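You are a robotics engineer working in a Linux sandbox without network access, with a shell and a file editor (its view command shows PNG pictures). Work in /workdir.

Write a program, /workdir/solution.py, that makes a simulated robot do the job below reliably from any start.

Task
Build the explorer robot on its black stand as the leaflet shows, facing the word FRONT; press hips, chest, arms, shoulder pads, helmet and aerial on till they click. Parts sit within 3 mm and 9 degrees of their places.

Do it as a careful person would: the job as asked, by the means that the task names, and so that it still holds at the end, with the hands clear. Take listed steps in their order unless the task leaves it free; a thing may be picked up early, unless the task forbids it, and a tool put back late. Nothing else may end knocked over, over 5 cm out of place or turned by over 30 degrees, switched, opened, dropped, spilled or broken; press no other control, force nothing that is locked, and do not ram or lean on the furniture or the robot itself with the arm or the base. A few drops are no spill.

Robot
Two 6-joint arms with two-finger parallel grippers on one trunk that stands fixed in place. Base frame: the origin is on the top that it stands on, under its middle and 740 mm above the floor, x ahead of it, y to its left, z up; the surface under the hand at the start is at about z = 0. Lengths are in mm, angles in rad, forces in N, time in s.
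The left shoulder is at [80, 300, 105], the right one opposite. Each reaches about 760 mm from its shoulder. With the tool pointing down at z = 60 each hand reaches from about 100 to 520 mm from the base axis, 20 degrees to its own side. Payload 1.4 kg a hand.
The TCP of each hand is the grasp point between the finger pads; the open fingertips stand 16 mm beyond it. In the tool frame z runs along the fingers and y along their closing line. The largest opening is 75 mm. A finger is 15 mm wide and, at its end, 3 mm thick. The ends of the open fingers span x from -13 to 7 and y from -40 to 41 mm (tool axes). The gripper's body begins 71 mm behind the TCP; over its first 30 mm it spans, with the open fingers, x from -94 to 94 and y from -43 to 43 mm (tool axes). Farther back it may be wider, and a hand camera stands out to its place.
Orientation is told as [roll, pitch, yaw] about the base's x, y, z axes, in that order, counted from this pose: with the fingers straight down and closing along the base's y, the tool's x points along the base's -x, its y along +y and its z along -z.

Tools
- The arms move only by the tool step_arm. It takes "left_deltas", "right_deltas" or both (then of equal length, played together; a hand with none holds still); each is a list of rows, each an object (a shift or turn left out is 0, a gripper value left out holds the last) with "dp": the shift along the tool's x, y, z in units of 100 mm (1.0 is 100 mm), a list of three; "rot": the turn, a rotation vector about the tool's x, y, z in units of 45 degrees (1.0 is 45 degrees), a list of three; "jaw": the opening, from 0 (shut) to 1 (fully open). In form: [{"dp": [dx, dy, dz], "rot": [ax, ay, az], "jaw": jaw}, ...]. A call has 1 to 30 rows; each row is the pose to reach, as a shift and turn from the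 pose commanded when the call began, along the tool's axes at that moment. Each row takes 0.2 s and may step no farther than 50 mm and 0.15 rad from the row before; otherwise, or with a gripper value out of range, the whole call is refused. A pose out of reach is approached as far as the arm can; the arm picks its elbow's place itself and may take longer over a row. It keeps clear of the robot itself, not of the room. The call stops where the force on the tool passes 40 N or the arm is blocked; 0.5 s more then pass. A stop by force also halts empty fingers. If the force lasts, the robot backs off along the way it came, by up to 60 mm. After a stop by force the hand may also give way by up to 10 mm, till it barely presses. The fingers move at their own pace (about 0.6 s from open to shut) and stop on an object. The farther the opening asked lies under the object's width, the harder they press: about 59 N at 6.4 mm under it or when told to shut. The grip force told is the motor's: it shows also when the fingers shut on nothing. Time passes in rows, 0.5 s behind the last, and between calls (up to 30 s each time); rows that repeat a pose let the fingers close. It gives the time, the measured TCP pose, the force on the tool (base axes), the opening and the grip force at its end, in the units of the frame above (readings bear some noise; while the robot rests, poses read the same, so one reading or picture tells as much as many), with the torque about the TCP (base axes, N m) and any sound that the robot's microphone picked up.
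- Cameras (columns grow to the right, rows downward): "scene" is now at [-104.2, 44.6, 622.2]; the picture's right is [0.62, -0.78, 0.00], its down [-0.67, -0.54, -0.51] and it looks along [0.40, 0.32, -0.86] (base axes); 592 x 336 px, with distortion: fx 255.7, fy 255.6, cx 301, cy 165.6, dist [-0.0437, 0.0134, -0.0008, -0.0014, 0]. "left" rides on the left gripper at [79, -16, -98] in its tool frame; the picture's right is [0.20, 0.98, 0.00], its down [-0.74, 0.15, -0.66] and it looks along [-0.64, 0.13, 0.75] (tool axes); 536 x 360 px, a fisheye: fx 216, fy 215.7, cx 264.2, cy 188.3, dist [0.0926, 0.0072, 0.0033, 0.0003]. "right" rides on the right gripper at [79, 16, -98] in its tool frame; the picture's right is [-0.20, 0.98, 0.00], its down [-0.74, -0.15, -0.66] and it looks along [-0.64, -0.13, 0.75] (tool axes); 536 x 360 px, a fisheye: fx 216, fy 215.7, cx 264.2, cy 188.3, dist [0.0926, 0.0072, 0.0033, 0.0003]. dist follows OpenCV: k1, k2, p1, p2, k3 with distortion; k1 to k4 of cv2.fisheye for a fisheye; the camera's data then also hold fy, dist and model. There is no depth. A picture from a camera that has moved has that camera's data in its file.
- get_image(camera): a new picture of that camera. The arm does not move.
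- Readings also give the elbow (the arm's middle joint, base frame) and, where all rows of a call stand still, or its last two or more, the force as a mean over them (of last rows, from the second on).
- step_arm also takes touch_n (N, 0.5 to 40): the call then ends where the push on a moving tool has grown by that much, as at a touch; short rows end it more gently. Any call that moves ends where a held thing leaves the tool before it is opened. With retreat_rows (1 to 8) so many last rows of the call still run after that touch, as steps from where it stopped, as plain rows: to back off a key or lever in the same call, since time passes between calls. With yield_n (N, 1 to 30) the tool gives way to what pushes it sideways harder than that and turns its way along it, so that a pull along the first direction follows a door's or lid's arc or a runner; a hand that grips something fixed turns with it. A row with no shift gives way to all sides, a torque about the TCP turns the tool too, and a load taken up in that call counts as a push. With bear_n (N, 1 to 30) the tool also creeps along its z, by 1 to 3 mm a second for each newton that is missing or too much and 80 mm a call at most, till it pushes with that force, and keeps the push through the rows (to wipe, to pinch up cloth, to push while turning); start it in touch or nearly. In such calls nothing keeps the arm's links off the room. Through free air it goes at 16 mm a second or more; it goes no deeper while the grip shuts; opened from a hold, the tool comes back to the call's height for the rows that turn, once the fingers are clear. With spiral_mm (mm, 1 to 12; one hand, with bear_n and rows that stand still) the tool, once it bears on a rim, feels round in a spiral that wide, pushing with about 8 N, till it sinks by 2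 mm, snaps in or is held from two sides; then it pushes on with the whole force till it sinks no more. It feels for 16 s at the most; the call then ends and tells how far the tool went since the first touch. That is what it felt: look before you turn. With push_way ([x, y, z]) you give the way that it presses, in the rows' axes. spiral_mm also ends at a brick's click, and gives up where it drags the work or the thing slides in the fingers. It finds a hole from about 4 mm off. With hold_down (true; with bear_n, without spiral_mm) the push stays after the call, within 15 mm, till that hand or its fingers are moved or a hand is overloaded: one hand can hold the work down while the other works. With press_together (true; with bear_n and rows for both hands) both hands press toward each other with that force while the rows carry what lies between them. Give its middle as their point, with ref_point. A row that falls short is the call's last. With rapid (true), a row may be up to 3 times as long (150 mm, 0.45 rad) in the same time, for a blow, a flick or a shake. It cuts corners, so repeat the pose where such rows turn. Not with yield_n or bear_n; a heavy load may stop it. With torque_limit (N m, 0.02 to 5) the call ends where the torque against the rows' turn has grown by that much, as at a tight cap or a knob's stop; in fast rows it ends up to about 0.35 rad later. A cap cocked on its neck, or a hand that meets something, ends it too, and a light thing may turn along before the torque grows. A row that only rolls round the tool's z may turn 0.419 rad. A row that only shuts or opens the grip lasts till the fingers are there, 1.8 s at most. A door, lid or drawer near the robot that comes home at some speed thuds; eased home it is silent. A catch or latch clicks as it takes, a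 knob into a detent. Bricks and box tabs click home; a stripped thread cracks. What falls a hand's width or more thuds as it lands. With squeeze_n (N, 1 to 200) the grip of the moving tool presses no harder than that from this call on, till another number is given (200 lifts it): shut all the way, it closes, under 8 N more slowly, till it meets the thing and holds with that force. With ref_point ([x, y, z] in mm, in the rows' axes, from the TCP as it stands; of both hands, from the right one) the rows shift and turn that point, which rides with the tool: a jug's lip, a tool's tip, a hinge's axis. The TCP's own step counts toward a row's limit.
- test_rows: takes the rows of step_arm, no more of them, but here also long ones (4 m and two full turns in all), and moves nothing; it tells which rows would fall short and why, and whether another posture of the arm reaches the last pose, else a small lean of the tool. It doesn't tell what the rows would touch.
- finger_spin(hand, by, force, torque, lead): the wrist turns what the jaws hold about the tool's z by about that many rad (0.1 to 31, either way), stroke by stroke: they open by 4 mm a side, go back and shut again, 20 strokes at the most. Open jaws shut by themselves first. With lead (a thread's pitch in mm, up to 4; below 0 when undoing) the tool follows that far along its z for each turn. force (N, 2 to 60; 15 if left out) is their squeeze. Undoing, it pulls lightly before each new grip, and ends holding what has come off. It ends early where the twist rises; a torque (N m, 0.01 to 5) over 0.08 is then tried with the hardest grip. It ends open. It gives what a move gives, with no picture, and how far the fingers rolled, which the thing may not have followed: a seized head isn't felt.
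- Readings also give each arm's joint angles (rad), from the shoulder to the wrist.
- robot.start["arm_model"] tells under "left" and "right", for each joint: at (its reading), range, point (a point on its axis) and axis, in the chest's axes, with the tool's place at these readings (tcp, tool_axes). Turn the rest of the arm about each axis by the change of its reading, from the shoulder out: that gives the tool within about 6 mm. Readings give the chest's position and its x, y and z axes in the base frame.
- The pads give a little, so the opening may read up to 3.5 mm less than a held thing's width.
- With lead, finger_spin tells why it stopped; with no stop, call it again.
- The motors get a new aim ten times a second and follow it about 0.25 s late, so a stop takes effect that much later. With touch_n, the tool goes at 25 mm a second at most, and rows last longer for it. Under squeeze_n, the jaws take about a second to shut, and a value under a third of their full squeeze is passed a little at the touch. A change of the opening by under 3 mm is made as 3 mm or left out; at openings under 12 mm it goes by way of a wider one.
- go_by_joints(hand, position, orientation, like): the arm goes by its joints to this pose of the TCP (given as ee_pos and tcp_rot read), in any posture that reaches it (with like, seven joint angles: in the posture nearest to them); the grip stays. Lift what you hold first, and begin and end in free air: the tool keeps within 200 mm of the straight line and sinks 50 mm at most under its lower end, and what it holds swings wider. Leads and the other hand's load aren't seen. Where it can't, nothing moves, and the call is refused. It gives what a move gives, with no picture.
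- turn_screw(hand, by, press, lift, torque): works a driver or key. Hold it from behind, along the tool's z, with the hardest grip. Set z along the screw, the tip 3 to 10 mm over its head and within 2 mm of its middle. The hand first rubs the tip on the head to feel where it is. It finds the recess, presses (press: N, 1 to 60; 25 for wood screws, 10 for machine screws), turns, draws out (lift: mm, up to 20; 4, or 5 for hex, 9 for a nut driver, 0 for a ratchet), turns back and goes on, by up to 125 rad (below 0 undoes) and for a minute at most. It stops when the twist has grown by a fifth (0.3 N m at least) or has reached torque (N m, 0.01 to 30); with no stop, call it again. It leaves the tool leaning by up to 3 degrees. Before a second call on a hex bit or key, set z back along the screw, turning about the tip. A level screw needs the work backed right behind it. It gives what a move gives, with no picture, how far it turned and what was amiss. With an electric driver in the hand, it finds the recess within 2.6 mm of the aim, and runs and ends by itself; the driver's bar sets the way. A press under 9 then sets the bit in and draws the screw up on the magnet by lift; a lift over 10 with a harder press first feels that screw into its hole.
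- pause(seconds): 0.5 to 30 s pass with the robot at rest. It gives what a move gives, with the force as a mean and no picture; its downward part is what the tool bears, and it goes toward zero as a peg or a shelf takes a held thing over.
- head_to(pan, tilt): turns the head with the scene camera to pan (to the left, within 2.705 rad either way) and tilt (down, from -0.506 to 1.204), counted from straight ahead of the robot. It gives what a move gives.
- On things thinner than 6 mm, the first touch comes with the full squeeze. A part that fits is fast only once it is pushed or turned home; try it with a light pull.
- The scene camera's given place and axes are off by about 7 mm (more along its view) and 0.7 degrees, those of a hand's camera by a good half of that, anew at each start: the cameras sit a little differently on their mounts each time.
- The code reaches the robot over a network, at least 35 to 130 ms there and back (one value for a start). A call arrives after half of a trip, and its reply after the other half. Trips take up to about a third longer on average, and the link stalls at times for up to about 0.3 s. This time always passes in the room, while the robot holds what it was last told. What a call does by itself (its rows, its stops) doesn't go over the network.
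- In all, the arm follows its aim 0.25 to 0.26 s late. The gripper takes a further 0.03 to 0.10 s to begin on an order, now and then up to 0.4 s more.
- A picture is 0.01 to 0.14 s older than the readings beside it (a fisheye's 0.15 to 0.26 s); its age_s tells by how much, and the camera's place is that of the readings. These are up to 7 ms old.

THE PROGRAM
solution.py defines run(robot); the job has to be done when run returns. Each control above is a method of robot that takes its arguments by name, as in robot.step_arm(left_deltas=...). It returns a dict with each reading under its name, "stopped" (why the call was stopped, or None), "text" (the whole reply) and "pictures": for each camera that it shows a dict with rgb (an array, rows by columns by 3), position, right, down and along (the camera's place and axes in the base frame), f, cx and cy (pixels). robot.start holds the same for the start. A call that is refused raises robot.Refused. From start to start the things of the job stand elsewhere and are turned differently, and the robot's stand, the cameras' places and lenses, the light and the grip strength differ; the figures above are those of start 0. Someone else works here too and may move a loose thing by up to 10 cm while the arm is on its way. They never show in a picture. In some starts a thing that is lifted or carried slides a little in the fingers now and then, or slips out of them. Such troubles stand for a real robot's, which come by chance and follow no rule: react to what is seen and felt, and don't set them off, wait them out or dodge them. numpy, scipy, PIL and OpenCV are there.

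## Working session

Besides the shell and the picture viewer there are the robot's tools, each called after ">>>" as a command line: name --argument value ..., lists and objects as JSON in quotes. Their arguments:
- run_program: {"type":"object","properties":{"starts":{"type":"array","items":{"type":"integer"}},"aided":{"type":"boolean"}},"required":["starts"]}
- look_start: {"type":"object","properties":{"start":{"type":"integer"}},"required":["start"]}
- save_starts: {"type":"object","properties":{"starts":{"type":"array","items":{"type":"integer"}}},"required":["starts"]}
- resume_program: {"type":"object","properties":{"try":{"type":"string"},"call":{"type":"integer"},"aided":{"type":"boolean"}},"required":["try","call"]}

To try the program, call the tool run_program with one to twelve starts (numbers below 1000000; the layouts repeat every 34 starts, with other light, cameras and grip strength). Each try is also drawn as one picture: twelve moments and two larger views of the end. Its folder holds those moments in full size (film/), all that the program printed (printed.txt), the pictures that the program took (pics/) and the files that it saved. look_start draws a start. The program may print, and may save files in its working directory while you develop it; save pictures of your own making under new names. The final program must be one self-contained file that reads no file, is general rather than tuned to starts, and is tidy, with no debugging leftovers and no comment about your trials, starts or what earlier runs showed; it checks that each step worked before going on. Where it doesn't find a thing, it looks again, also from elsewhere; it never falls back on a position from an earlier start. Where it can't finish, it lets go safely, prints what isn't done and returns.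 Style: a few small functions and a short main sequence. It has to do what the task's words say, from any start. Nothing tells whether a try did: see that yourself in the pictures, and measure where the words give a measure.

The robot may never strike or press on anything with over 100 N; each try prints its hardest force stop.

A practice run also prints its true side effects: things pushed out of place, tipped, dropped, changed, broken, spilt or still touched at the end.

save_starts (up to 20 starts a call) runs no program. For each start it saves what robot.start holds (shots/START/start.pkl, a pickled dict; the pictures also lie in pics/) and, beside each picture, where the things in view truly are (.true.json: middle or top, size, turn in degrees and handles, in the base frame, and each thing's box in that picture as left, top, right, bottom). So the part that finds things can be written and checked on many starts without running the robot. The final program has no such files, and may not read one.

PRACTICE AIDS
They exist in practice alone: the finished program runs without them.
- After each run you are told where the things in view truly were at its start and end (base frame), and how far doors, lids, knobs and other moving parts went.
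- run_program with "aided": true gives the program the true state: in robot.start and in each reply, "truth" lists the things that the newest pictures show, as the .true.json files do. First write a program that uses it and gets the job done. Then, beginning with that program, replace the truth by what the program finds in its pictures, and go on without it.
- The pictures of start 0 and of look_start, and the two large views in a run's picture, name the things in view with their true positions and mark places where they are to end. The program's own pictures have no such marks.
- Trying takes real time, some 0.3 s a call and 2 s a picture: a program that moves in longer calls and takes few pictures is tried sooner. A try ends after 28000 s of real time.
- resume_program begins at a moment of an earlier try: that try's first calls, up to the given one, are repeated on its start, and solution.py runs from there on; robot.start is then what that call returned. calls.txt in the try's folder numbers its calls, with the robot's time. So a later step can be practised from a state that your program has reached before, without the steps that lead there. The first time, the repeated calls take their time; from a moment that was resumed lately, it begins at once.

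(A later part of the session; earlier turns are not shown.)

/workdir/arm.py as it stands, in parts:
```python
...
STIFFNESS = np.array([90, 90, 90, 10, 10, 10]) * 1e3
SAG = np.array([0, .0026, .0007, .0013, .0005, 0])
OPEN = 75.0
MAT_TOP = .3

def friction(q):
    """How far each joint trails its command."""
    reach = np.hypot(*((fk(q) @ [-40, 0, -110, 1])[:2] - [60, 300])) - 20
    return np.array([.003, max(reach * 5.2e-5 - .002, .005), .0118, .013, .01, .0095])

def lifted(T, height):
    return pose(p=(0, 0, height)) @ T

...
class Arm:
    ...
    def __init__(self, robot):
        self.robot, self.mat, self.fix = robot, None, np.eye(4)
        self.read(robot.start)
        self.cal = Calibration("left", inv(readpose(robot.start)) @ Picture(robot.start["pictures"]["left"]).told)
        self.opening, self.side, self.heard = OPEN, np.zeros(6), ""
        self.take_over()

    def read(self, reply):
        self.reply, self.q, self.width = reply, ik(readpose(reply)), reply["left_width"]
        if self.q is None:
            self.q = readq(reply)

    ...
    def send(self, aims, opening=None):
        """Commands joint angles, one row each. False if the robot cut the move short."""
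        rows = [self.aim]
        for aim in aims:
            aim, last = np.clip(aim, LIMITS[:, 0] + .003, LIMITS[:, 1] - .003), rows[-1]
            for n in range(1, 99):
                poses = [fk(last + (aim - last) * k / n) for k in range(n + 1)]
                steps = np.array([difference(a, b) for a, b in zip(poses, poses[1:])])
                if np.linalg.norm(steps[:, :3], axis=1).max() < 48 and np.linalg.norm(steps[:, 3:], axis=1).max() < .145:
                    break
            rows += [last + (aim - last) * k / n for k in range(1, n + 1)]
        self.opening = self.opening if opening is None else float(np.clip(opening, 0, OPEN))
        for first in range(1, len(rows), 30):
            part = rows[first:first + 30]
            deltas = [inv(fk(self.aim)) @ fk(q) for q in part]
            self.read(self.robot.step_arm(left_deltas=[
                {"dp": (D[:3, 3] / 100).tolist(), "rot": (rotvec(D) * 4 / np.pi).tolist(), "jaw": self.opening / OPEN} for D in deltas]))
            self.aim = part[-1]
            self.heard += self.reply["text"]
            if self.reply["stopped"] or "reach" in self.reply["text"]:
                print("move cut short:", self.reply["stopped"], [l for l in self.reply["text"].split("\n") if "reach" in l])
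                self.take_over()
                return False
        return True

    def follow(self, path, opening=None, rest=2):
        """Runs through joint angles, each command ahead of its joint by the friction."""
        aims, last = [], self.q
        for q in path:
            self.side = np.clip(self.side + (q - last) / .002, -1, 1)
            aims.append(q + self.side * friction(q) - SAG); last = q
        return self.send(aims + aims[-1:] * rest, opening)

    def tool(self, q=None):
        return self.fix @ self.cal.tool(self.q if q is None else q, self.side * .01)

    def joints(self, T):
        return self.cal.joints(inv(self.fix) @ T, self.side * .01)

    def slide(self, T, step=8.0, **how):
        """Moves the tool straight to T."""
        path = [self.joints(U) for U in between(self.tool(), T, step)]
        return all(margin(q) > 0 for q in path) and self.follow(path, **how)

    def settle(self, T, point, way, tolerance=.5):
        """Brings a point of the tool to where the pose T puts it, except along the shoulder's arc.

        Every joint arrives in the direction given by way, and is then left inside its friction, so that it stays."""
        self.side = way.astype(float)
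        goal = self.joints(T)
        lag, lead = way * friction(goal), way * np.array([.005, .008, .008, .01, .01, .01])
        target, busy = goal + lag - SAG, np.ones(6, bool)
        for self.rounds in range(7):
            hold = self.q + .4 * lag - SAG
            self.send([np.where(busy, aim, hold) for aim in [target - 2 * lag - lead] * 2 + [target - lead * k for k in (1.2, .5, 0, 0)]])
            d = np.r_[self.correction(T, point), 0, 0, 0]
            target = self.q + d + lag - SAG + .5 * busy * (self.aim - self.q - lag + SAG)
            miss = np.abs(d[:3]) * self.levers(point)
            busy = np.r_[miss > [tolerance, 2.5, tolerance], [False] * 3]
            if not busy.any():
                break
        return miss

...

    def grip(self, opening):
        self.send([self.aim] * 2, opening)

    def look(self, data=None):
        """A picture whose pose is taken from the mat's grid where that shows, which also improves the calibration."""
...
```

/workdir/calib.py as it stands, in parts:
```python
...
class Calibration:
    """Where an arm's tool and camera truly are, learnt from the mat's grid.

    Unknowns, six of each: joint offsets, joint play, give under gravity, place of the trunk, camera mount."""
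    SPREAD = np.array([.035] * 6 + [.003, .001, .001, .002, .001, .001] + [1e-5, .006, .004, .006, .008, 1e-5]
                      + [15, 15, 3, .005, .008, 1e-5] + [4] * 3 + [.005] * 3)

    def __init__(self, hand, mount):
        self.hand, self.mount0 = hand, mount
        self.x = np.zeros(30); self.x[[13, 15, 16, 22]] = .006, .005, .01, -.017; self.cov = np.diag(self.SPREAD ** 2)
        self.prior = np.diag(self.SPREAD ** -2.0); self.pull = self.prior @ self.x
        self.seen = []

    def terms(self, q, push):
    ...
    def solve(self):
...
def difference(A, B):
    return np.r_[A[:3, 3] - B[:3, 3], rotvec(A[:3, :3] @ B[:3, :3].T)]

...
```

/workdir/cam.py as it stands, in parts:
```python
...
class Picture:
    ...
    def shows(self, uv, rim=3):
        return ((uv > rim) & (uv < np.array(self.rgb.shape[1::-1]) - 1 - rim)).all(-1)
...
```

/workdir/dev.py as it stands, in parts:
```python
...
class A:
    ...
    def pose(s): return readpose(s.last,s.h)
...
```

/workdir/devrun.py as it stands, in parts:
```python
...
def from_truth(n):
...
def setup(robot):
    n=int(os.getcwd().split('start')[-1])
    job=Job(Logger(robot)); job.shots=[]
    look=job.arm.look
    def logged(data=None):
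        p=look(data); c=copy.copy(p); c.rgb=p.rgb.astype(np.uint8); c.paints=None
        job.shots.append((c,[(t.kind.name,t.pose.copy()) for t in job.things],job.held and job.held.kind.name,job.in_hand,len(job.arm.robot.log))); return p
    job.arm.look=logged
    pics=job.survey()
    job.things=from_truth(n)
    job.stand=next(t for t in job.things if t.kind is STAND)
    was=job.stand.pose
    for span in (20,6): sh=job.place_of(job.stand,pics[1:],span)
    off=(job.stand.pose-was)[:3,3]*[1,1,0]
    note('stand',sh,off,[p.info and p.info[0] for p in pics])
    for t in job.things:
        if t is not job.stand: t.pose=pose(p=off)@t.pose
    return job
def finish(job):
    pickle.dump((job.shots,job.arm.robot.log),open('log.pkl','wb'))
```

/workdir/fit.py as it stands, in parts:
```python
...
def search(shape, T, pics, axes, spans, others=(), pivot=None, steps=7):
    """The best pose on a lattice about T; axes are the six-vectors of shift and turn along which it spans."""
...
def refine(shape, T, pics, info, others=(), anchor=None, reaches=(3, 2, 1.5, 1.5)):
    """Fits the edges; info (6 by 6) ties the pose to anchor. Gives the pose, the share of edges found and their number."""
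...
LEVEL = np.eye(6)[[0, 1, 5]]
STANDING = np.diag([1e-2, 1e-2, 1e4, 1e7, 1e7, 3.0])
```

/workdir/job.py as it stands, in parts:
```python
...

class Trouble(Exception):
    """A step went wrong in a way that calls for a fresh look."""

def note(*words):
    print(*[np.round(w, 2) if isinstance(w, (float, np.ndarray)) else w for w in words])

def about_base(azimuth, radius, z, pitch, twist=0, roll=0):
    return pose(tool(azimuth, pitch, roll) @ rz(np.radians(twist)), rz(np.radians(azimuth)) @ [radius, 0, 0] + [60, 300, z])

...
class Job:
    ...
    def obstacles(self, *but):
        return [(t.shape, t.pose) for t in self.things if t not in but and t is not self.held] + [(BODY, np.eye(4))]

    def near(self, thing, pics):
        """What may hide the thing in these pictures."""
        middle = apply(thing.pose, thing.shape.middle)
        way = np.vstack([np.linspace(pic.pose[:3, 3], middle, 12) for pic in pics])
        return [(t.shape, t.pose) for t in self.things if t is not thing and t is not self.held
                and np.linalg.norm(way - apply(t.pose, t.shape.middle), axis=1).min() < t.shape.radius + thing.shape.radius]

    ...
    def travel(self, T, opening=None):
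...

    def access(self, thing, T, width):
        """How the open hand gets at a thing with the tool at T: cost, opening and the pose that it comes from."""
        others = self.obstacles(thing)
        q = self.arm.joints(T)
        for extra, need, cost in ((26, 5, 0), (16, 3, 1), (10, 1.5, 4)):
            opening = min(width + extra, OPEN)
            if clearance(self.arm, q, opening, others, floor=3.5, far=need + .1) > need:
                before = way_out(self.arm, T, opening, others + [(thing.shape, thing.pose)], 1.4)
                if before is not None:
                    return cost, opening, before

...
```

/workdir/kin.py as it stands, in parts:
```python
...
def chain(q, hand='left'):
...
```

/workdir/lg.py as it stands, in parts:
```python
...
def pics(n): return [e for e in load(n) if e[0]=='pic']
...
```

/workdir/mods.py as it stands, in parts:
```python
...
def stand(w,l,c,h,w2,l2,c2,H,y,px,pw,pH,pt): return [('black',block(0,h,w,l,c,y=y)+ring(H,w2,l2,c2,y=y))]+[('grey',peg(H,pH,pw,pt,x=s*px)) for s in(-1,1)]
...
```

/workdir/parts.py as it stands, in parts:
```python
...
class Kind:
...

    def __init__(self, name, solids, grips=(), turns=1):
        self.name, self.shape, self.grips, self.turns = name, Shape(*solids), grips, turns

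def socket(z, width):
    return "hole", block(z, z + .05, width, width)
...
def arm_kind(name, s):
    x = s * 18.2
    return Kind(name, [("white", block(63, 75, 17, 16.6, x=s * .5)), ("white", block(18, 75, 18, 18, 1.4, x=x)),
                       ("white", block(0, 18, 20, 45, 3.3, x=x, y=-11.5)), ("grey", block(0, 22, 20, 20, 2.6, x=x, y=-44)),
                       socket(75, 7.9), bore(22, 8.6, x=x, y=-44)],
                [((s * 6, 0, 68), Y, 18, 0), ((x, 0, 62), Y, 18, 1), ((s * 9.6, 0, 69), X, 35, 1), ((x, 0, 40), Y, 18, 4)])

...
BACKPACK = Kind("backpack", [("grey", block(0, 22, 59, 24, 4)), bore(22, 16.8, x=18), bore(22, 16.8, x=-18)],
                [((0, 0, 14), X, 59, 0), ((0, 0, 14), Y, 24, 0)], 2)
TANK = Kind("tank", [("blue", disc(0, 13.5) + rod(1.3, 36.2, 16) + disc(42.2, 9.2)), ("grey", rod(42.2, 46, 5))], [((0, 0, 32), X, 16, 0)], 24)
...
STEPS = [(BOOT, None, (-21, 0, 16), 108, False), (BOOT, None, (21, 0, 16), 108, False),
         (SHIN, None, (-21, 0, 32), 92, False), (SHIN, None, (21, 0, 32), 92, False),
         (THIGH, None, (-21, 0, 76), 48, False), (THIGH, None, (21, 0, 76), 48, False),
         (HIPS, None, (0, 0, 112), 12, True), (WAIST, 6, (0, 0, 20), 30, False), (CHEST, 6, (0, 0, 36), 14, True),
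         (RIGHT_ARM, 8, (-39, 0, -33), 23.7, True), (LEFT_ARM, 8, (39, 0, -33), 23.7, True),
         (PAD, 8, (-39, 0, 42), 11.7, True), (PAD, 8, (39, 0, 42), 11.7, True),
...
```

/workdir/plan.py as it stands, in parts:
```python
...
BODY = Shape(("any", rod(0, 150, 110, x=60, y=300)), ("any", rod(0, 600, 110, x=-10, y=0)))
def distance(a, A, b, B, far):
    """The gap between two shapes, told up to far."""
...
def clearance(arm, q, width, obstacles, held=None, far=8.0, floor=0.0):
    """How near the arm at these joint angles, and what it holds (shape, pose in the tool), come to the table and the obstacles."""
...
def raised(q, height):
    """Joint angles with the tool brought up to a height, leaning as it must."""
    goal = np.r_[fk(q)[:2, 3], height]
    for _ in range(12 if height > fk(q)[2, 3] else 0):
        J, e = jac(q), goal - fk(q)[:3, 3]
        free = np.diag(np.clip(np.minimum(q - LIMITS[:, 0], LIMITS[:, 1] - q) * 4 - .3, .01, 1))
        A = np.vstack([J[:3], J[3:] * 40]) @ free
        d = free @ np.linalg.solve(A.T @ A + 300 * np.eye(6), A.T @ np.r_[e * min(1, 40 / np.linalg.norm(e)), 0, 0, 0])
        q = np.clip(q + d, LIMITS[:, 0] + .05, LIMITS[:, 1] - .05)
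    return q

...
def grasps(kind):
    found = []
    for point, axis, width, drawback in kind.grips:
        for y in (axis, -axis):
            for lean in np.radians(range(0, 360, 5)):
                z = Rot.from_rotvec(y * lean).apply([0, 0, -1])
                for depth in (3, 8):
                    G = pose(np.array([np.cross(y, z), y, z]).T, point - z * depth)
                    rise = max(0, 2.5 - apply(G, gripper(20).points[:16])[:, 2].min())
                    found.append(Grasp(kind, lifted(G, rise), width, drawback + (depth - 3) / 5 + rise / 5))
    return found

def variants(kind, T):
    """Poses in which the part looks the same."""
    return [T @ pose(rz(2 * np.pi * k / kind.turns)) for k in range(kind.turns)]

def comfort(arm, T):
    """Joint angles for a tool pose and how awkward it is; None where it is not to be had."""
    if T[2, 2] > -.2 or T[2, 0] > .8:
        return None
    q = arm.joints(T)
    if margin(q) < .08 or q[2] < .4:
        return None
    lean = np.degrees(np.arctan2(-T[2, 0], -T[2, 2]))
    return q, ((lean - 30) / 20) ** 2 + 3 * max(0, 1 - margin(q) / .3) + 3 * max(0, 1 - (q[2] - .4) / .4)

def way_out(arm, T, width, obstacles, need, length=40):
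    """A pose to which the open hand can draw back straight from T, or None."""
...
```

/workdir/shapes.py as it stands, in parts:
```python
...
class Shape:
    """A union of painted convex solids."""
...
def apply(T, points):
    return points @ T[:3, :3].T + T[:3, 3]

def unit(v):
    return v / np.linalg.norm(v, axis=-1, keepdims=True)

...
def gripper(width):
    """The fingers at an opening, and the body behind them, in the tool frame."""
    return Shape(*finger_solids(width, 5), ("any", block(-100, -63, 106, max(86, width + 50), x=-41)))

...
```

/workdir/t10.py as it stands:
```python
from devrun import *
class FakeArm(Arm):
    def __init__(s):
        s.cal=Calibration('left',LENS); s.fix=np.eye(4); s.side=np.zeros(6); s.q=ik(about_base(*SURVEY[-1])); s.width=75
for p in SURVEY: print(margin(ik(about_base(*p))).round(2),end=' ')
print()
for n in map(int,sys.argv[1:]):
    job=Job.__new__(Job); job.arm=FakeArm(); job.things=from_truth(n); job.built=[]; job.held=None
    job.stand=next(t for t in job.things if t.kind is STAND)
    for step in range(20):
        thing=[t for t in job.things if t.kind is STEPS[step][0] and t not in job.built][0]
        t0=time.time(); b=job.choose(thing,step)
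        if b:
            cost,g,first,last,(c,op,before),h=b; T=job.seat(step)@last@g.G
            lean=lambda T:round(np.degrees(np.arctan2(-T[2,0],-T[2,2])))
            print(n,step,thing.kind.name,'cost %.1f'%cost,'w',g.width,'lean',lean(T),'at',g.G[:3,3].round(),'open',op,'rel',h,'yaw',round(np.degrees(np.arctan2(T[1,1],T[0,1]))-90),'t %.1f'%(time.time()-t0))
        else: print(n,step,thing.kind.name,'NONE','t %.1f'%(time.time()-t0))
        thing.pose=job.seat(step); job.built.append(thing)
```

```bash
cd /workdir; python - <<'E'
s=open('calib.py').read()
s=s.replace("[15, 15, 3, .005, .008, 1e-5]","[60, 60, 3, .005, .008, .15]")
open('calib.py','w').write(s)

s=open('arm.py').read()
s=s.replace("SAG = np.array([0, .0026, .0007, .0013, .0005, 0])\n","")
old=s[s.index("def friction"):s.index("def lifted")]
s=s.replace(old,'''def friction(q):
    """How far each joint trails its command; it grows with the weight that the joint bears."""
    T, points, axes = chain(q)
    lever = np.abs((np.cross((T @ [-40, 0, -110, 1])[:3] - points, [0, 0, -1]) * axes).sum(1))
    return np.array([.0035, .001, .002, .009, .009, .01]) + lever * [0, 4.6e-5, 4.4e-5, 7e-5, 7e-5, 0]

''')
s=s.replace("self.opening, self.side, self.heard = OPEN, np.zeros(6), \"\"","self.opening, self.side, self.sag = OPEN, np.zeros(6), np.array([0, 0, .005, -.002, 0, 0])\n        self.heard = []")
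s=s.replace("self.heard += self.reply[\"text\"]","self.heard.append(self.reply.get(\"heard\") or \"\")")
old=s[s.index("    def follow("):s.index("    def tool(")]
s=s.replace(old,'''    def follow(self, path, opening=None, rest=2):
        """Runs through joint angles, each command ahead of its joint by the friction."""
        aims, last = [], self.q
        for q in path:
            self.side = np.clip(self.side + (q - last) / .002, -1, 1)
            aims.append(q + self.side * friction(q) - self.sag); last = q
        return self.send(aims + aims[-1:] * rest, opening)

''')
old=s[s.index("    def settle("):s.index("    def grip(")]
s=s.replace(old,'''    def slack(self):
        """The command under which every joint stays where it is, in the middle of its friction."""
        return self.q - self.sag

    def shake_to(self, q):
        """Arrives at joint angles in a dying wobble, which friction cannot hold back."""
        self.side = np.ones(6)
        self.send([q - self.sag + friction(q) * size * (-1) ** k for k, size in enumerate(np.linspace(3, 1.1, 7))] + [q - self.sag] * 2)

    def point_jacobian(self, point):
        T, points, axes = chain(self.q)
        return np.cross(axes, apply(T, point) - points).T

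    def miss(self, T, point):
        """How far the shoulder and the two wrist joints have to carry a point of the tool to where the pose T puts it."""
        J = self.cal.trunk()[:3, :3] @ self.point_jacobian(point)[:, [1, 3, 4]]
        turns = np.linalg.solve(J, apply(T, point) - apply(self.tool(), point))
        return turns, turns * np.linalg.norm(J, axis=0)

    def nudge(self, T, point, tolerance=.35):
        """Taps the wrist joints along till a point of the tool lies on the shoulder's arc through its goal."""
        boost = np.zeros(2)
        for self.rounds in range(10):
            turns, miss = (v[1:] for v in self.miss(T, point))
            busy = np.abs(miss) > tolerance
            if not busy.any():
                break
            tap, was = np.zeros(6), self.q
            tap[3:5] = busy * np.sign(turns) * np.minimum(.019 + 1.8 * np.abs(turns) + boost, .06)
            self.send([self.slack() + tap, self.slack(), self.slack()])
            done = (self.q - was)[3:5] / turns
            boost += busy * np.select([done < .3, done > 1.5], [.003, -.003])

    def sink(self, depth, point):
        """Lowers a point of the tool by the shoulder alone."""
        turn_by = depth / -self.point_jacobian(point)[2, 1]
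        band = friction(self.q)[1]
        aims = [self.slack() + np.eye(6)[1] * a for a in np.linspace(.7 * band, band + turn_by, 7)]
        self.side[1] = 1
        self.send(aims + aims[-1:])

''')
open('arm.py','w').write(s)

s=open('plan.py').read()
s=s.replace("e * min(1, 40 / np.linalg.norm(e))","e * 40 / max(40, np.linalg.norm(e))")
s=s.replace("for y in (axis, -axis):","for y in (axis, -axis)[:1 if kind.round else 2]:")
old=s[s.index("def variants"):s.index("def comfort")]
s=s.replace(old,"")
open('plan.py','w').write(s)

s=open('parts.py').read()
s=s.replace("grips=(), turns=1):","grips=(), turns=1, mouth=0):").replace("        self.name, self.shape, self.grips, self.turns = name, Shape(*solids), grips, turns\n","        self.name, self.shape, self.grips, self.turns = name, Shape(*solids), grips, turns\n        self.mouth, self.round = np.array([0, 0, mouth]), turns > 4\n")
s=s.replace("((x, 0, 40), Y, 18, 4)])","((x, 0, 40), Y, 18, 4)], mouth=63)")
open('parts.py','w').write(s)

s=open('job.py').read()
s=s.replace("[(BODY, np.eye(4))]","[(BODY, self.arm.cal.trunk())]")
s=s[:s.index("    def access(")]+'''    def access(self, thing, T, width, pose_then=None):
        """How the open hand gets at a thing with the tool at T: cost, opening and the pose that it comes from."""
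        others = self.obstacles(thing)
        q = self.arm.joints(T)
        for extra, need, cost in ((26, 5, 0), (16, 3, 1), (10, 1.5, 4)):
            opening = min(width + extra, OPEN)
            if clearance(self.arm, q, opening, others, floor=3.5, far=need + .1) > need:
                before = way_out(self.arm, T, opening, others + [(thing.shape, thing.pose if pose_then is None else pose_then)], 1.4)
                if before is not None:
                    return cost, opening, before

    def release(self, step, G, width):
        """How far above its seat a part held thus has to be let go: cost and height."""
        kind, support, _, entry, click = STEPS[step]
        seat, others = self.seat(step), self.obstacles()
        free = lambda h: clearance(self.arm, self.arm.joints(lifted(seat, h) @ G), width + 8, others, far=6)
        if not all(comfort(self.arm, lifted(seat, h) @ G) for h in (0, entry + 22)) or free(entry) < 2:
            return None
        for height in range(0, 1 if click or entry < 40 else 45, 6):
            gap = free(height)
            if gap > (4 if height else 1.5) and way_out(self.arm, lifted(seat, height) @ G, width + 8, others, 1.4) is not None:
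                return height / 10 + (6 - gap), height

    def choose(self, thing, start, end, finish, limit=np.inf):
        """The best grasp that takes a thing from start and brings it to end, as far as finish(G, width) agrees."""
        kind = thing.kind
        spins = [pose(rz(a)) for a in np.arange(24) * np.pi / 12] if kind.round else [np.eye(4)]
        options = []
        for g in grasps(kind):
            ends = [sorted([(c[1], k) for k, S in enumerate(spins) for c in [comfort(self.arm, T @ S @ g.G)] if c]) for T in (start, end)]
            options += [(g.drawback + a + b, g, i, j) for a, i in ends[0][:12] for b, j in ends[1][:12]]
        ending = lru_cache(None)(lambda g, j: g.fits and finish(spins[j] @ g.G, g.width))
        beginning = lru_cache(None)(lambda g, i: self.access(thing, start @ spins[i] @ g.G, g.width, start))
        best = None
        for cost, g, i, j in sorted(options, key=lambda o: o[0]):
            if cost > limit - .5:
                break
            if ending(g, j) and beginning(g, i) and cost + ending(g, j)[0] + beginning(g, i)[0] < limit:
                limit = cost + ending(g, j)[0] + beginning(g, i)[0]
                best = Plan(limit, spins[i] @ g.G, spins[j] @ g.G, g.width, *beginning(g, i)[1:], ending(g, j)[1])
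        return best

    def plan_mount(self, thing, step, start=None, limit=np.inf):
        return self.choose(thing, thing.pose if start is None else start, lifted(self.seat(step), STEPS[step][3]),
                           lambda G, width: self.release(step, G, width), limit)

    def plan_move(self, thing, goal, limit=np.inf):
        return self.choose(thing, thing.pose, goal, lambda G, width: self.access(thing, goal @ G, width, goal), limit)

    def spots(self, thing):
        """Free places in front of the arm, the roomiest and handiest first."""
        trunk = self.arm.cal.trunk()
        found = []
        for radius in range(170, 460, 35):
            for azimuth in range(-45, 36, 8):
                p = np.r_[apply(trunk, about_base(azimuth, radius, 0, 0)[:3, 3])[:2], MAT_TOP]
                column = p + [[0, 0, z] for z in (5, 30, 60, 120, 160)]
                room = min(shape.gap(T, column).min() for shape, T in self.obstacles(thing)) - np.linalg.norm(thing.shape.high[:2])
                if room > 18:
                    found.append((min(room, 60) / 15 - abs(radius - 270) / 60 - abs(azimuth) / 20, tuple(p)))
        return [np.array(p) for _, p in sorted(found, reverse=True)]

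    def resting_place(self, thing, step):
        """A pose on the table that the thing can be brought to, and from which it is easy to mount."""
        options = []
        for p in self.spots(thing)[:9:2]:
            for spin in (0, -30, 30, -60, 60):
                goal = pose(self.stand.pose[:3, :3] @ rz(np.radians(spin)), p)
                second = self.plan_mount(thing, step, goal, 14) if len(self.built) == step else Plan(abs(spin) / 10, *[None] * 6)
                first = second and self.plan_move(thing, goal, 30)
                if first:
                    options.append((first.cost + 2 * second.cost, len(options), goal))
                if len(options) > 2:
                    return min(options)[2]
        return min(options)[2] if options else None

    def place_of(self, thing, pics, span=6):
        others = self.near(thing, pics)
        T = search(thing.shape, thing.pose, pics, LEVEL, (span, span, span / 40), others)
        thing.pose, share, count = refine(thing.shape, T, pics, LEANING if thing.pose[2, 3] > 1 else STANDING, others)
        return share

    def pick(self, thing, planner):
        arm = self.arm
        for attempt in range(3):
            plan = planner()
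            if plan is None:
                raise Trouble("no grasp")
            self.travel(plan.before, plan.opening)
            was = thing.pose
            share = self.place_of(thing, [self.look()], 10)
            change = difference(thing.pose, was)
            note("  seen", thing.kind.name, "cost", plan.cost, "lean", np.degrees(np.arctan2(-plan.before[2, 0], -plan.before[2, 2])), "share", share, change[[0, 1, 5]])
            if np.abs(change / [6, 6, 6, 1, 1, .15]).max() < 1:
                break
        arm.slide(thing.pose @ plan.first)
        off = (inv(thing.pose @ plan.first) @ arm.tool())[:3, 3]
        arm.send([arm.slack()] * 2, plan.width - 7)
        pic = self.look()
        was = thing.pose
        share = self.place_of(thing, [pic], 4)
        self.held, self.in_hand = thing, inv(pic.tool) @ thing.pose @ plan.first @ inv(plan.last)
        note("  gripped", off, arm.width - plan.width, arm.reply["left_gripper_force"], "share", share, "in hand", difference(self.in_hand, inv(plan.last)) * [1, 1, 1, 57, 57, 57])
        arm.slide(lifted(arm.tool(), 45 if thing.pose[2, 3] > 1 else 25))
        return plan

    def fit_held(self, pic):
        """Measures anew where the held part lies in the hand."""
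        T = pic.tool @ self.in_hand
        ray = unit(apply(T, self.held.shape.middle) - pic.pose[:3, 3])
        y = pic.tool[:3, 1]
        info = np.zeros((6, 6))
        info[:3, :3] = np.eye(3) * 1 + np.outer(ray, ray) * 100
        info[3:, 3:] = np.eye(3) * 1e5
        others = self.near(self.held, [pic])
        U, share, _ = refine(self.held.shape, T, [pic], info, others)
        change = difference(inv(pic.tool) @ U, self.in_hand)
        self.in_hand = inv(pic.tool) @ U
        pic.blockers = pic.blockers + [(self.held.shape, U)]
        return share, change

    def let_go(self, T, opening):
        arm, thing = self.arm, self.held
        arm.send([arm.aim] * 2, opening)
        thing.pose, self.held = T, None
        for need in (1.4, 0, -2):
            out = way_out(arm, arm.tool(), opening, self.obstacles(*[thing] * (need < 1)), need)
            if out is not None:
                return arm.slide(out)
        arm.slide(arm.tool() @ pose(p=(0, 0, -40)))

    def move(self, thing, goal):
        arm = self.arm
        plan = self.pick(thing, lambda: self.plan_move(thing, goal))
        self.travel(lifted(goal, 18) @ inv(self.in_hand))
        note("  over spot", *self.fit_held(self.look()))
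        arm.slide(lifted(goal, -1.5) @ inv(self.in_hand), 4)
        self.let_go(goal, plan.height)
        note("  put down", self.place_of(thing, [self.look()]), difference(thing.pose, goal)[[0, 1, 5]])

    def aim(self, step):
        """Brings the held part a little above where it engages, lined up by what the camera shows."""
        arm, (kind, _, _, entry, _), support = self.arm, STEPS[step], self.support(step)
        for attempt in range(6):
            pic = self.look()
            share, change = self.fit_held(pic)
            was = support.pose
            support.pose, share2, _ = refine(support.shape, was, [pic], np.diag([3, 3, 1e4, 1e7, 1e7, 1e3]), self.near(support, [pic]))
            goal = lifted(self.seat(step), entry - 1) @ inv(self.in_hand)
            point = apply(self.in_hand, kind.mouth)
            above = arm.joints(goal)
            above[1] -= 8 / np.linalg.norm(arm.point_jacobian(point)[:, 1])
            miss = arm.miss(arm.tool(above), point)[1]
            note("  aim: held", share, change[:3], "support", share2, difference(support.pose, was)[[0, 1, 5]] * [1, 1, 57], "miss", miss, getattr(arm, "rounds", 0))
            if abs(miss[0]) > 6 or np.abs(miss[1:]).max() > 4:
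                arm.slide(arm.tool(above), 5)
                arm.nudge(arm.tool(above), point, .7)
            elif np.abs(miss[1:]).max() > .55:
                arm.nudge(arm.tool(above), point)
            else:
                return

    def mount(self, step, plan):
        arm, thing = self.arm, self.held
        kind, _, _, entry, click = STEPS[step]
        self.travel(lifted(self.seat(step), entry + 20) @ inv(self.in_hand))
        level = lambda: apply(inv(self.seat(step)) @ arm.tool() @ self.in_hand, kind.mouth) - kind.mouth
        for attempt in range(4):
            self.aim(step)
            arm.sink(level()[2] - entry + 7, apply(self.in_hand, kind.mouth))
            note("  engaged", level() - [0, 0, entry], np.array(arm.reply["left_wrist_force"]))
            if level()[2] < entry - 3.5 and arm.reply["left_wrist_force"][2] < 3.5:
                break
            self.look()
            arm.slide(lifted(arm.tool(), 15), 5)
        else:
            raise Trouble("it does not engage")
        arm.heard = []
        arm.slide(lifted(self.seat(step), plan.height) @ inv(self.in_hand), 6)
        note("  down", level(), np.array(arm.reply["left_wrist_force"]))
        if click:
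            self.press(step, level)
        self.built.append(thing)
        self.let_go(self.seat(step), plan.width + 8)
        pic = self.look()
        U, share, _ = refine(thing.shape, search(thing.shape, thing.pose, [pic], np.eye(6)[[2]], [12], self.near(thing, [pic]), steps=12), [pic], np.diag([3, 3, .1, 1e4, 1e4, 30]), self.near(thing, [pic]))
        note("  mounted", share, difference(U, thing.pose) * [1, 1, 1, 57, 57, 57])
        thing.pose = thing.pose @ pose(rz(difference(U, thing.pose)[5]))

    def press(self, step, level):
        arm = self.arm
        base, point = arm.aim.copy(), apply(self.in_hand, STEPS[step][0].mouth)
        for force in (8, 14, 20, 26, 32, 38, 44):
            if any(arm.heard):
                break
            arm.send([base + arm.point_jacobian(point).T @ [0, 0, -force] / STIFFNESS] * 2)
            note("  press", force, level(), np.array(arm.reply["left_wrist_force"]), arm.heard[-1])
        arm.send([base] * 2)

    def build(self, step):
        kind = STEPS[step][0]
        thing = [t for t in self.things if t.kind is kind and t not in self.built][0]
        if self.plan_mount(thing, step, limit=12) is None:
            goal = self.resting_place(thing, step)
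            if goal is not None:
                self.move(thing, goal)
        self.mount(step, self.pick(thing, lambda: self.plan_mount(thing, step)))
'''
s=s.replace("class Trouble(","from collections import namedtuple\nPlan = namedtuple('Plan', 'cost first last width opening before height')\nLEANING = np.diag([1e-2, 1e-2, 3, 300, 300, 3.0])\n\nclass Trouble(")
open('job.py','w').write(s)

s=open('devrun.py').read()
old=s[s.index("    was=job.stand.pose"):s.index("    return job")]
s=s.replace(old,'''    was=job.stand.pose; B=job.arm.cal.trunk(); B=pose(rz(np.arctan2(B[1,0],B[0,0])),[*B[:2,3],0]); job.stand.pose=B@was
    for span in (24,6): sh=job.place_of(job.stand,pics[1:],span)
    B=job.stand.pose@inv(was); job.gauge=B
    note('stand',sh,B[:2,3],np.arctan2(B[1,0],B[0,0]),job.arm.cal.x[18:24],sum(p.info is not None and p.info[0]!='far' for p in pics))
    for t in job.things:
        if t is not job.stand: t.pose=B@t.pose
''')
open('devrun.py','w').write(s)
s=open('t10.py').read()
s=s[:s.index("        t0=time.time()")]+'''        t0=time.time(); b=job.plan_mount(thing,step,limit=12); via=''
        if b is None:
            goal=job.resting_place(thing,step)
            if goal is not None: via='via %s cost %.1f'%(goal[:2,3].round(),job.plan_move(thing,goal).cost); thing.pose=goal
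            b=job.plan_mount(thing,step)
        if b:
            T=job.seat(step)@b.last
            lean=lambda T:round(np.degrees(np.arctan2(-T[2,0],-T[2,2])))
            if via or step>8 and n==0: print(n,step,thing.kind.name,via,'cost %.1f'%b.cost,'w',b.width,'lean',lean(T),'at',b.last[:3,3].round(),'rel',b.height,'yaw',round(np.degrees(np.arctan2(T[1,1],T[0,1]))-90),'t %.1f'%(time.time()-t0))
        else: print(n,step,thing.kind.name,'NONE','t %.1f'%(time.time()-t0))
        thing.pose=job.seat(step); job.built.append(thing)
'''
open('t10.py','w').write(s)
E
python t10.py 0 2 7
```

```text
0.19 0.17 0.15 0.19 0.15 0.13 0.2 0.29 0.5 0.25 
0 9 right arm  cost 3.7 w 18 lean 35 at [-16.   0.  64.] rel 0 yaw 45 t 0.5
0 10 left arm via [330. 352.] cost 1.5 cost 4.3 w 18 lean 40 at [ 8.  0. 70.] rel 0 yaw 45 t 5.0
0 11 shoulder pad via [330. 352.] cost 1.8 cost 2.2 w 28 lean 40 at [ 2.  0. 18.] rel 0 yaw 45 t 1.4
0 12 shoulder pad  cost 5.1 w 28 lean 45 at [ 2.  0. 17.] rel 0 yaw 45 t 0.2
0 13 backpack NONE t 5.6
0 14 tank  cost 1.5 w 16 lean 30 at [ 1. -4. 39.] rel 0 yaw -30 t 1.6
0 15 tank  cost 1.0 w 16 lean 30 at [ 1. -4. 39.] rel 0 yaw -30 t 1.4
0 16 helmet NONE t 12.7
0 17 aerial NONE t 9.8
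0 18 flag  cost 3.6 w 8 lean 25 at [ 3. -1. 55.] rel 0 yaw 30 t 1.0
0 19 lantern  cost 0.0 w 22 lean 30 at [-0. -2. 58.] rel 0 yaw -45 t 1.5
2 10 left arm via [330. 352.] cost 1.4 cost 4.3 w 18 lean 40 at [ 8.  0. 70.] rel 0 yaw 45 t 3.9
2 12 shoulder pad via [330. 352.] cost 1.8 cost 3.7 w 28 lean 45 at [ 2.  0. 17.] rel 0 yaw 45 t 1.7
2 13 backpack NONE t 4.1
2 17 aerial via [330. 352.] cost 14.7 cost 7.1 w 16 lean 50 at [ 2.  0. 17.] rel 0 yaw 45 t 1.2
7 10 left arm via [330. 352.] cost 1.0 cost 4.3 w 18 lean 40 at [ 8.  0. 70.] rel 0 yaw 45 t 4.2
7 11 shoulder pad via [330. 352.] cost 1.9 cost 2.2 w 28 lean 40 at [ 2.  0. 18.] rel 0 yaw 45 t 1.6
7 13 backpack NONE t 5.2
7 17 aerial NONE t 10.2
```

```bash
cd /workdir; cat > t14.py <<'E'
import sys; sys.argv=sys.argv[:1]
from t10 import *
job=Job.__new__(Job); job.arm=FakeArm(); job.things=from_truth(0); job.built=[]; job.held=None
job.stand=next(t for t in job.things if t.kind is STAND)
for step in range(13):
    thing=[t for t in job.things if t.kind is STEPS[step][0] and t not in job.built][0]
    thing.pose=job.seat(step); job.built.append(thing)
seat=job.seat(13)
for g in grasps(BACKPACK):
    T=seat@g.G
    if T[2,2]>-.5 or T[2,0]>.1 or g.width<50: continue
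    c=[comfort(job.arm,lifted(T,h)) for h in (0,34.5)]
    if not c[0]: continue
    print(round(np.degrees(np.arctan2(-T[2,0],-T[2,2]))),g.G[:3,3].round(),g.G[:3,1].round(),g.fits,[x and round(x[1],1) for x in c],[(t.kind.name,round(float(d),1)) for t in job.built for d in [min(distance(s,T,t.shape,t.pose,8) for s in (gripper(67),WRIST))] if d<6])
E
python t14.py | head -24
```

```text
0.19 0.17 0.15 0.19 0.15 0.13 0.2 0.29 0.5 0.25 
60 [ 0. -3. 16.] [-1.  0.  0.] True [np.float64(2.2), np.float64(2.2)] [('chest', -6.8), ('right arm', -4.8), ('left arm', -4.8), ('shoulder pad', -4.7), ('shoulder pad', -4.7)]
60 [ 0. -7. 18.] [-1.  0.  0.] True [np.float64(2.2), np.float64(2.2)] [('chest', -6.3), ('right arm', -4.6), ('left arm', -4.6), ('shoulder pad', -4.7), ('shoulder pad', -4.7)]
55 [ 0. -2. 16.] [-1.  0.  0.] True [np.float64(1.6), np.float64(1.6)] [('chest', -6.7), ('right arm', -4.8), ('left arm', -4.8), ('shoulder pad', -4.7), ('shoulder pad', -4.7)]
55 [ 0. -7. 19.] [-1.  0.  0.] True [np.float64(1.6), np.float64(1.6)] [('chest', -6.5), ('right arm', -5.1), ('left arm', -5.1), ('shoulder pad', -4.8), ('shoulder pad', -4.8)]
50 [ 0. -2. 17.] [-1.  0.  0.] True [np.float64(1.0), np.float64(1.0)] [('chest', -6.7), ('right arm', -2.2), ('left arm', -2.2), ('shoulder pad', -5.5), ('shoulder pad', -5.5)]
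50 [ 0. -6. 19.] [-1.  0.  0.] True [np.float64(1.0), np.float64(1.0)] [('chest', -6.5), ('right arm', -2.6), ('left arm', -2.6), ('shoulder pad', -4.8), ('shoulder pad', -4.8)]
45 [ 0. -2. 17.] [-1.  0.  0.] True [np.float64(0.6), np.float64(0.6)] [('chest', -6.4), ('right arm', -1.1), ('left arm', -1.1), ('shoulder pad', -5.3), ('shoulder pad', -5.3)]
45 [ 0. -6. 20.] [-1.  0.  0.] True [np.float64(0.6), np.float64(0.6)] [('chest', -5.3), ('right arm', -2.5), ('left arm', -2.5), ('shoulder pad', -5.3), ('shoulder pad', -5.3)]
40 [ 0. -2. 18.] [-1.  0.  0.] True [np.float64(0.3), np.float64(0.3)] [('chest', -2.8), ('right arm', 0.4), ('left arm', 0.4), ('shoulder pad', -5.3), ('shoulder pad', -5.3)]
40 [ 0. -5. 20.] [-1.  0.  0.] True [np.float64(0.3), np.float64(0.3)] [('chest', -3.6), ('right arm', 0.1), ('left arm', 0.1), ('shoulder pad', -5.1), ('shoulder pad', -5.1)]
35 [ 0. -2. 18.] [-1.  0.  0.] True [np.float64(0.1), np.float64(0.1)] [('chest', 0.8), ('right arm', 2.3), ('left arm', 2.3), ('shoulder pad', -5.1), ('shoulder pad', -5.1)]
35 [ 0. -5. 21.] [-1.  0.  0.] True [np.float64(0.1), np.float64(0.1)] [('chest', -0.1), ('right arm', 2.5), ('left arm', 2.5), ('shoulder pad', -5.0), ('shoulder pad', -5.0)]
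30 [ 0. -2. 18.] [-1.  0.  0.] True [np.float64(0.0), np.float64(0.3)] [('chest', 4.2), ('right arm', 4.3), ('left arm', 4.3), ('shoulder pad', -4.5), ('shoulder pad', -4.5)]
30 [ 0. -4. 21.] [-1.  0.  0.] True [np.float64(0.0), np.float64(0.4)] [('chest', 3.4), ('right arm', 4.5), ('left arm', 4.5), ('shoulder pad', -4.8), ('shoulder pad', -4.8)]
25 [ 0. -1. 18.] [-1.  0.  0.] True [np.float64(0.1), np.float64(1.6)] [('chest', 6.0), ('right arm', 6.0), ('left arm', 6.0), ('shoulder pad', -2.4), ('shoulder pad', -2.4)]
25 [ 0. -3. 21.] [-1.  0.  0.] True [np.float64(0.1), np.float64(1.7)] [('chest', 5.9), ('shoulder pad', -2.7), ('shoulder pad', -2.7)]
20 [ 0. -1. 18.] [-1.  0.  0.] True [np.float64(1.3), None] [('shoulder pad', 0.2), ('shoulder pad', 0.2)]
20 [ 0. -3. 22.] [-1.  0.  0.] True [np.float64(1.4), None] [('chest', 5.9), ('shoulder pad', -0.2), ('shoulder pad', -0.2)]
```

```bash
cd /workdir; python - <<'E'
s=open('parts.py').read()
s=s.replace("[((0, 0, 14), X, 59, 0), ((0, 0, 14), Y, 24, 0)], 2)","[((0, 0, 14), X, 59, 0), ((0, 0, 14), Y, 24, 0), ((0, 6, 16), X, 59, 1), ((0, -6, 16), X, 59, 1)], 2)")
open('parts.py','w').write(s)
s=open('job.py').read()
s=s.replace("range(0, 1 if click or entry < 40 else 45, 6)","range(0, 1 if click else min(45, int(entry) - 6), 4)")
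s=s.replace("if gap > (4 if height else 1.5) and","if gap > (4 if height > 8 else 1.5) and")
open('job.py','w').write(s)
E
python t10.py 0 | grep -E "backpack|tank"
cat > solution.py <<'E'
import sys; sys.path.insert(0,'/workdir')
from devrun import *
def run(robot):
    job=setup(robot)
    try:
        for step in range(20):
            t0=time.time()
            print(step,STEPS[step][0].name)
            job.build(step)
            print('  real',round(time.time()-t0,1))
    except Exception: traceback.print_exc(file=sys.stdout)
    finish(job)
    print('\n'*5+' '*1500)
E
```

```text
0 13 backpack  cost 4.6 w 59 lean 25 at [ 0.  5. 19.] rel 0 yaw -45 t 0.4
0 14 tank  cost 1.5 w 16 lean 30 at [ 1. -4. 39.] rel 0 yaw -30 t 1.1
0 15 tank  cost 1.0 w 16 lean 30 at [ 1. -4. 39.] rel 0 yaw -30 t 1.0
```

>>> run_program --starts '[3]' --aided true

```text
start 3: the program ran to its end; ended at 723 s after 520 calls; force stops 0; side effects: fig arm a is still touched; picture: runs/016_start3/film.png
truly, at the start (base frame, mm): purple boot middle [315.0, 414.0, 8.0], turned -123.0 degrees; white shin middle [501.0, 350.0, 22.0], turned -133.0 degrees; grey thigh middle [584.0, 315.0, 18.0], turned -144.0 degrees; purple boot middle [328.0, 298.0, 8.0], turned -127.0 degrees; white shin middle [313.0, 153.0, 22.0], turned -172.0 degrees; grey thigh middle [436.0, 143.0, 18.0], turned -149.0 degrees; black waist middle [416.0, 439.0, 8.0], turned -177.0 degrees; blue air tank middle [392.0, 72.0, 23.0], turned -145.0 degrees; blue air tank middle [330.0, -13.0, 23.0], turned -157.0 degrees; grey backpack middle [269.0, 72.0, 11.0], turned -126.0 degrees; flag middle [236.0, -78.0, 47.0], turned -135.0 degrees; yellow lantern middle [202.0, -21.0, 33.0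], turned -135.0 degrees; white hip block middle [571.0, 490.0, 25.0], turned -127.0 degrees; purple chest middle [646.0, 375.0, 29.0], turned -131.0 degrees; white arm middle [482.0, 573.0, 38.0], turned -111.0 degrees; white arm middle [77.0, 161.0, 38.0], turned -126.0 degrees
truly, at the end (base frame, mm): purple boot middle [441.0, 270.0, 24.0], turned -141.0 degrees; white shin middle [445.0, 265.0, 54.0], turned -137.0 degrees; purple boot middle [410.0, 240.0, 24.0], turned -136.0 degrees; white shin middle [414.0, 235.0, 54.0], turned -136.0 degrees; grey thigh middle [416.0, 234.0, 94.0], turned -136.0 degrees; blue air tank middle [392.0, 72.0, 23.0], turned -145.0 degrees; blue air tank middle [330.0, -13.0, 23.0], turned -157.0 degrees; grey backpack middle [269.0, 72.0, 11.0], turned -126.0 degrees; flag middle [236.0, -78.0, 47.0], turned -135.0 degrees; yellow lantern middle [202.0, -21.0, 33.0], turned -135.0 degrees; white hip block middle [430.0, 250.0, 137.0], turned -136.0 degrees; purple chest middle [439.0, 240.0, 178.0], turned -138.0 degrees; white arm middle [453.0, 300.0, 189.0], turned -139.0 degrees; white arm middle [77.0, 161.0, 38.0], turned -126.0 degrees; orange shoulder pad middle [226.0, 195.0, 8.0], turned -125.0 degrees; orange shoulder pad middle [162.0, 183.0, 8.0], turned -130.0 degrees
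 -0.34  0.16] miss [ 5.95  3.97 -4.44] 9
  aim: held 0.28 [-0.01 -0.34  0.12] support 0.28 [ 0.19 -0.69  0.04] miss [-6.43  0.47 -2.23] 9
  aim: held 0.26 [-0.04  0.05 -0.03] support 0.27 [0.01 0.68 0.02] miss [-1.25 -0.12 -3.71] 9
  aim: held 0.26 [-0.01 -0.03  0.01] support 0.26 [ 0.25  0.14 -0.07] miss [-2.8   0.39 -3.88] 9
  aim: held 0.26 [ 0.02 -0.05  0.03] support 0.25 [ 0.14  0.46 -0.05] miss [-3.43  0.31 -4.79] 9
  aim: held 0.3 [0.06 0.09 0.  ] support 0.26 [-0.52 -0.18 -0.05] miss [-3.08  0.37 -2.52] 9
  engaged [-2.68 -2.4  -0.87] [-2.   0.4  3.1]
Traceback (most recent call last):
  File "solution.py", line 9, in run
    job.build(step)
    ~~~~~~~~~^^^^^^
  File "/workdir/job.py", line 280, in build
    self.mount(step, self.pick(thing, lambda: self.plan_mount(thing, step)))
    ~~~~~~~~~~^^^^^^^^^^^^^^^^^^^^^^^^^^^^^^^^^^^^^^^^^^^^^^^^^^^^^^^^^^^^^^
  File "/workdir/job.py", line 250, in mount
    raise Trouble("it does not engage")
job.Trouble: it does not engage
```

```bash
cd /workdir; cut -c1-130 runs/016_start3/printed.txt | sed 's/  */ /g; s/aim: held \([0-9.]*\) \[[^]]*\] support \([0-9.]*\)/A \1 \2/' | awk 'NR<22 || NR>50' | head -75
```

```text
fingers 0.2 [ 1.5 -1.71 -1.47]
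stand 0.31 [ 16.12 -16.85] 0.06 [ 13. -18.83 -0.65 -0. -0.02 0.04] 12
0 boot
 seen boot cost 7.45 lean 50.0 share 0.28 [-4.25 1.19 -0.01]
 gripped [-1.11 0.63 -0.66] -1.3 50.6 share 0.32 in hand [-0.67 0.04 3.32 -0.11 0.3 -0.02]
 A 0.35 0.32 [-1.4 -0.15 -0.1 ] miss [11.43 2.11 0.65] 0
 A 0.31 0.33 [-0.12 0.22 0.15] miss [-2.17 0.44 1.21] 2
 A 0.28 0.34 [-0.14 0.02 -0.24] miss [-2.04 -0.11 0.3 ] 3
 engaged [ 0.1 0.08 -8.05] [-1.5 0.2 0.2]
 down [ 0.08 -0.26 0.5 ] [-0.6 1.2 0.6]
 mounted 0.21 [ 0.02 -0.02 0.15 0.15 0.04 -1.87]
 real 26.3
1 boot
 seen boot cost 7.44 lean 50.0 share 0.32 [-1.25 1.31 0.01]
 gripped [ 0.16 0.41 -1.33] -1.3 51.4 share 0.29 in hand [-1.47 0.88 2.81 -1.26 -0.14 -1.18]
 A 0.34 0.33 [-0.05 0.15 -0.2 ] miss [11.49 0.94 -0.33] 3
 A 0.39 0.3 [0.06 0.16 0.16] miss [-0.84 0.42 1.17] 5
 A 0.4 0.31 [-0.12 -0.09 0.14] miss [-0.78 0.38 -0.22] 1
 engaged [-1.31 1.56 -6.99] [-1.3 -0.3 -0.7]
 down [-0.43 1.98 2.64] [-0.3 0.6 1.7]
 mounted 0.31 [ 0.17 0.21 -0.28 0.09 0.1 -1.77]
 down [-0.44 -0.32 0.31] [1.4 0.8 1.5]
 mounted 0.25 [ 0.27 -0.1 0.12 0.04 0.04 0.99]
 real 21.7
5 thigh
 seen thigh cost 0.48 lean 30.0 share 0.26 [-0.56 -0.98 -0.05]
 gripped [ 2.12 -0.14 0.89] -1.2 51.0 share 0.22 in hand [-0.79 -0.36 -1.33 0.13 -0.21 -0.28]
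 A 0.21 0.37 [-0.06 0.49 0.07] miss [9.95 0.83 2.46] 2
 A 0.21 0.41 [-0.27 0.05 -0.28] miss [-2.06 1.56 -0.3 ] 2
 A 0.19 0.4 [-0.07 0.08 -0.06] miss [-2. 0.12 -0.37] 1
 engaged [ 0.66 0.3 -8.31] [-0.4 1. 0.4]
 down [ 0.57 0.62 26.31] [-2.5 3.5 12.1]
 mounted 0.36 [ 0.11 0.05 -0.72 0.04 0. 3.21]
 real 24.8
6 hips
 seen hips cost 1.16 lean 30.0 share 0.4 [ 0.21 -0.73 -0. ]
 gripped [ 1.44 0.17 -0.4 ] -0.5 51.4 share 0.34 in hand [-0. -0.39 0.15 0.19 0.29 0.23]
 A 0.42 0.37 [ 0.33 -0.44 -0.16] miss [11.25 -0.04 -0.11] 1
 A 0.42 0.33 [-0.11 -0.23 0.26] miss [-3.53 0.04 -0.07] 1
 engaged [-0.31 0.22 -5.48] [-0.5 0.5 0.1]
 down [-0.29 0.41 1.94] [ 1.7 -0.6 1.9]
 press 8 [0.24 0.02 0.75] [ 1.2 -0.5 8.5] 
 press 14 [ 1.15 -0.72 -0.36] [ 1.4 -0.3 12.5] 
 press 20 [ 2. -1.55 -1.47] [ 1.7 -1.4 17.1] 
 press 26 [ 3.24 -3.2 -3.87] [ 0.7 0.5 20.6] 
 press 32 [ 3.62 -3.24 -8.87] [ 2.5 0.9 24. ] snap
 mounted 0.46 [ 0.3 -0.12 0.61 -0.01 0.05 -0.02]
 real 30.4
7 waist
 seen waist cost 3.84 lean 35.0 share 0.33 [-1.27 -0.11 0.04]
 gripped [ 1.17 -0.04 -0.02] -1.2 51.1 share 0.28 in hand [-1.46 -0.28 0.19 1.61 -0.05 2.06]
 A 0.29 0.43 [ 0.32 -0.2 -0.05] miss [13.53 3.66 1.56] 1
 A 0.3 0.46 [ 0.08 0.09 -0.07] miss [-1.66 -0. 0.83] 1
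 A 0.3 0.46 [ 0.01 0.08 -0.05] miss [-1.47 -0. 0.05] 3
 engaged [ 0.02 0.05 -6.64] [-1.4 0.5 -0.1]
 down [-0.22 -0.73 1.2 ] [ 0.8 -1.6 1. ]
 mounted 0.36 [-0.01 0.12 1.04 -0.02 0.02 4.67]
 real 27.4
8 chest
 seen chest cost 1.5 lean 40.0 share 0.33 [ 0.3 -1.67 -0.01]
 gripped [-1.02 -0.37 -2.32] -1.0 51.1 share 0.28 in hand [ 1.67 0.09 2.63 -1.25 0.13 -0.95]
 A 0.27 0.39 [-0.04 -0.48 -0.45] miss [7.69 1.8 0.83] 3
 A 0.25 0.36 [ 0.17 -0.21 -0.15] miss [-3.82 -0.31 0.53] 6
 engaged [ 0.46 -0.66 -7.77] [-1.4 0.6 -0.9]
 down [ 0.6 -0.82 1.73] [ 0.6 -0.4 2.5]
 press 8 [ 1.34 -0.94 0.6 ] [ 0.5 -1.2 8.3] 
 press 14 [ 2.43 -1.83 -0.76] [ 0.8 -1.8 12.2] 
 press 20 [ 3.26 -2.75 -2.05] [ 0.7 -0.7 16.3] 
 press 26 [ 4.77 -4.38 -4.99] [ 1. -0.9 20.3] 
 press 32 [ 4.42 -4.38 -9.5 ] [ 2.2 -0.6 23.1] snap
 mounted 0.32 [-0.23 0.35 0.17 0.01 -0.07 -0.51]
 real 37.0
9 right arm
 seen right arm cost 3.64 lean 35.0 share 0.28 [ 0.55 -0.48 -0.01]
 gripped [-0.12 0.65 -1.01] -1.0 51.9 share 0.24 in hand [-0.74 0.18 1.7 -0.72 -0.05 -0.79]
```

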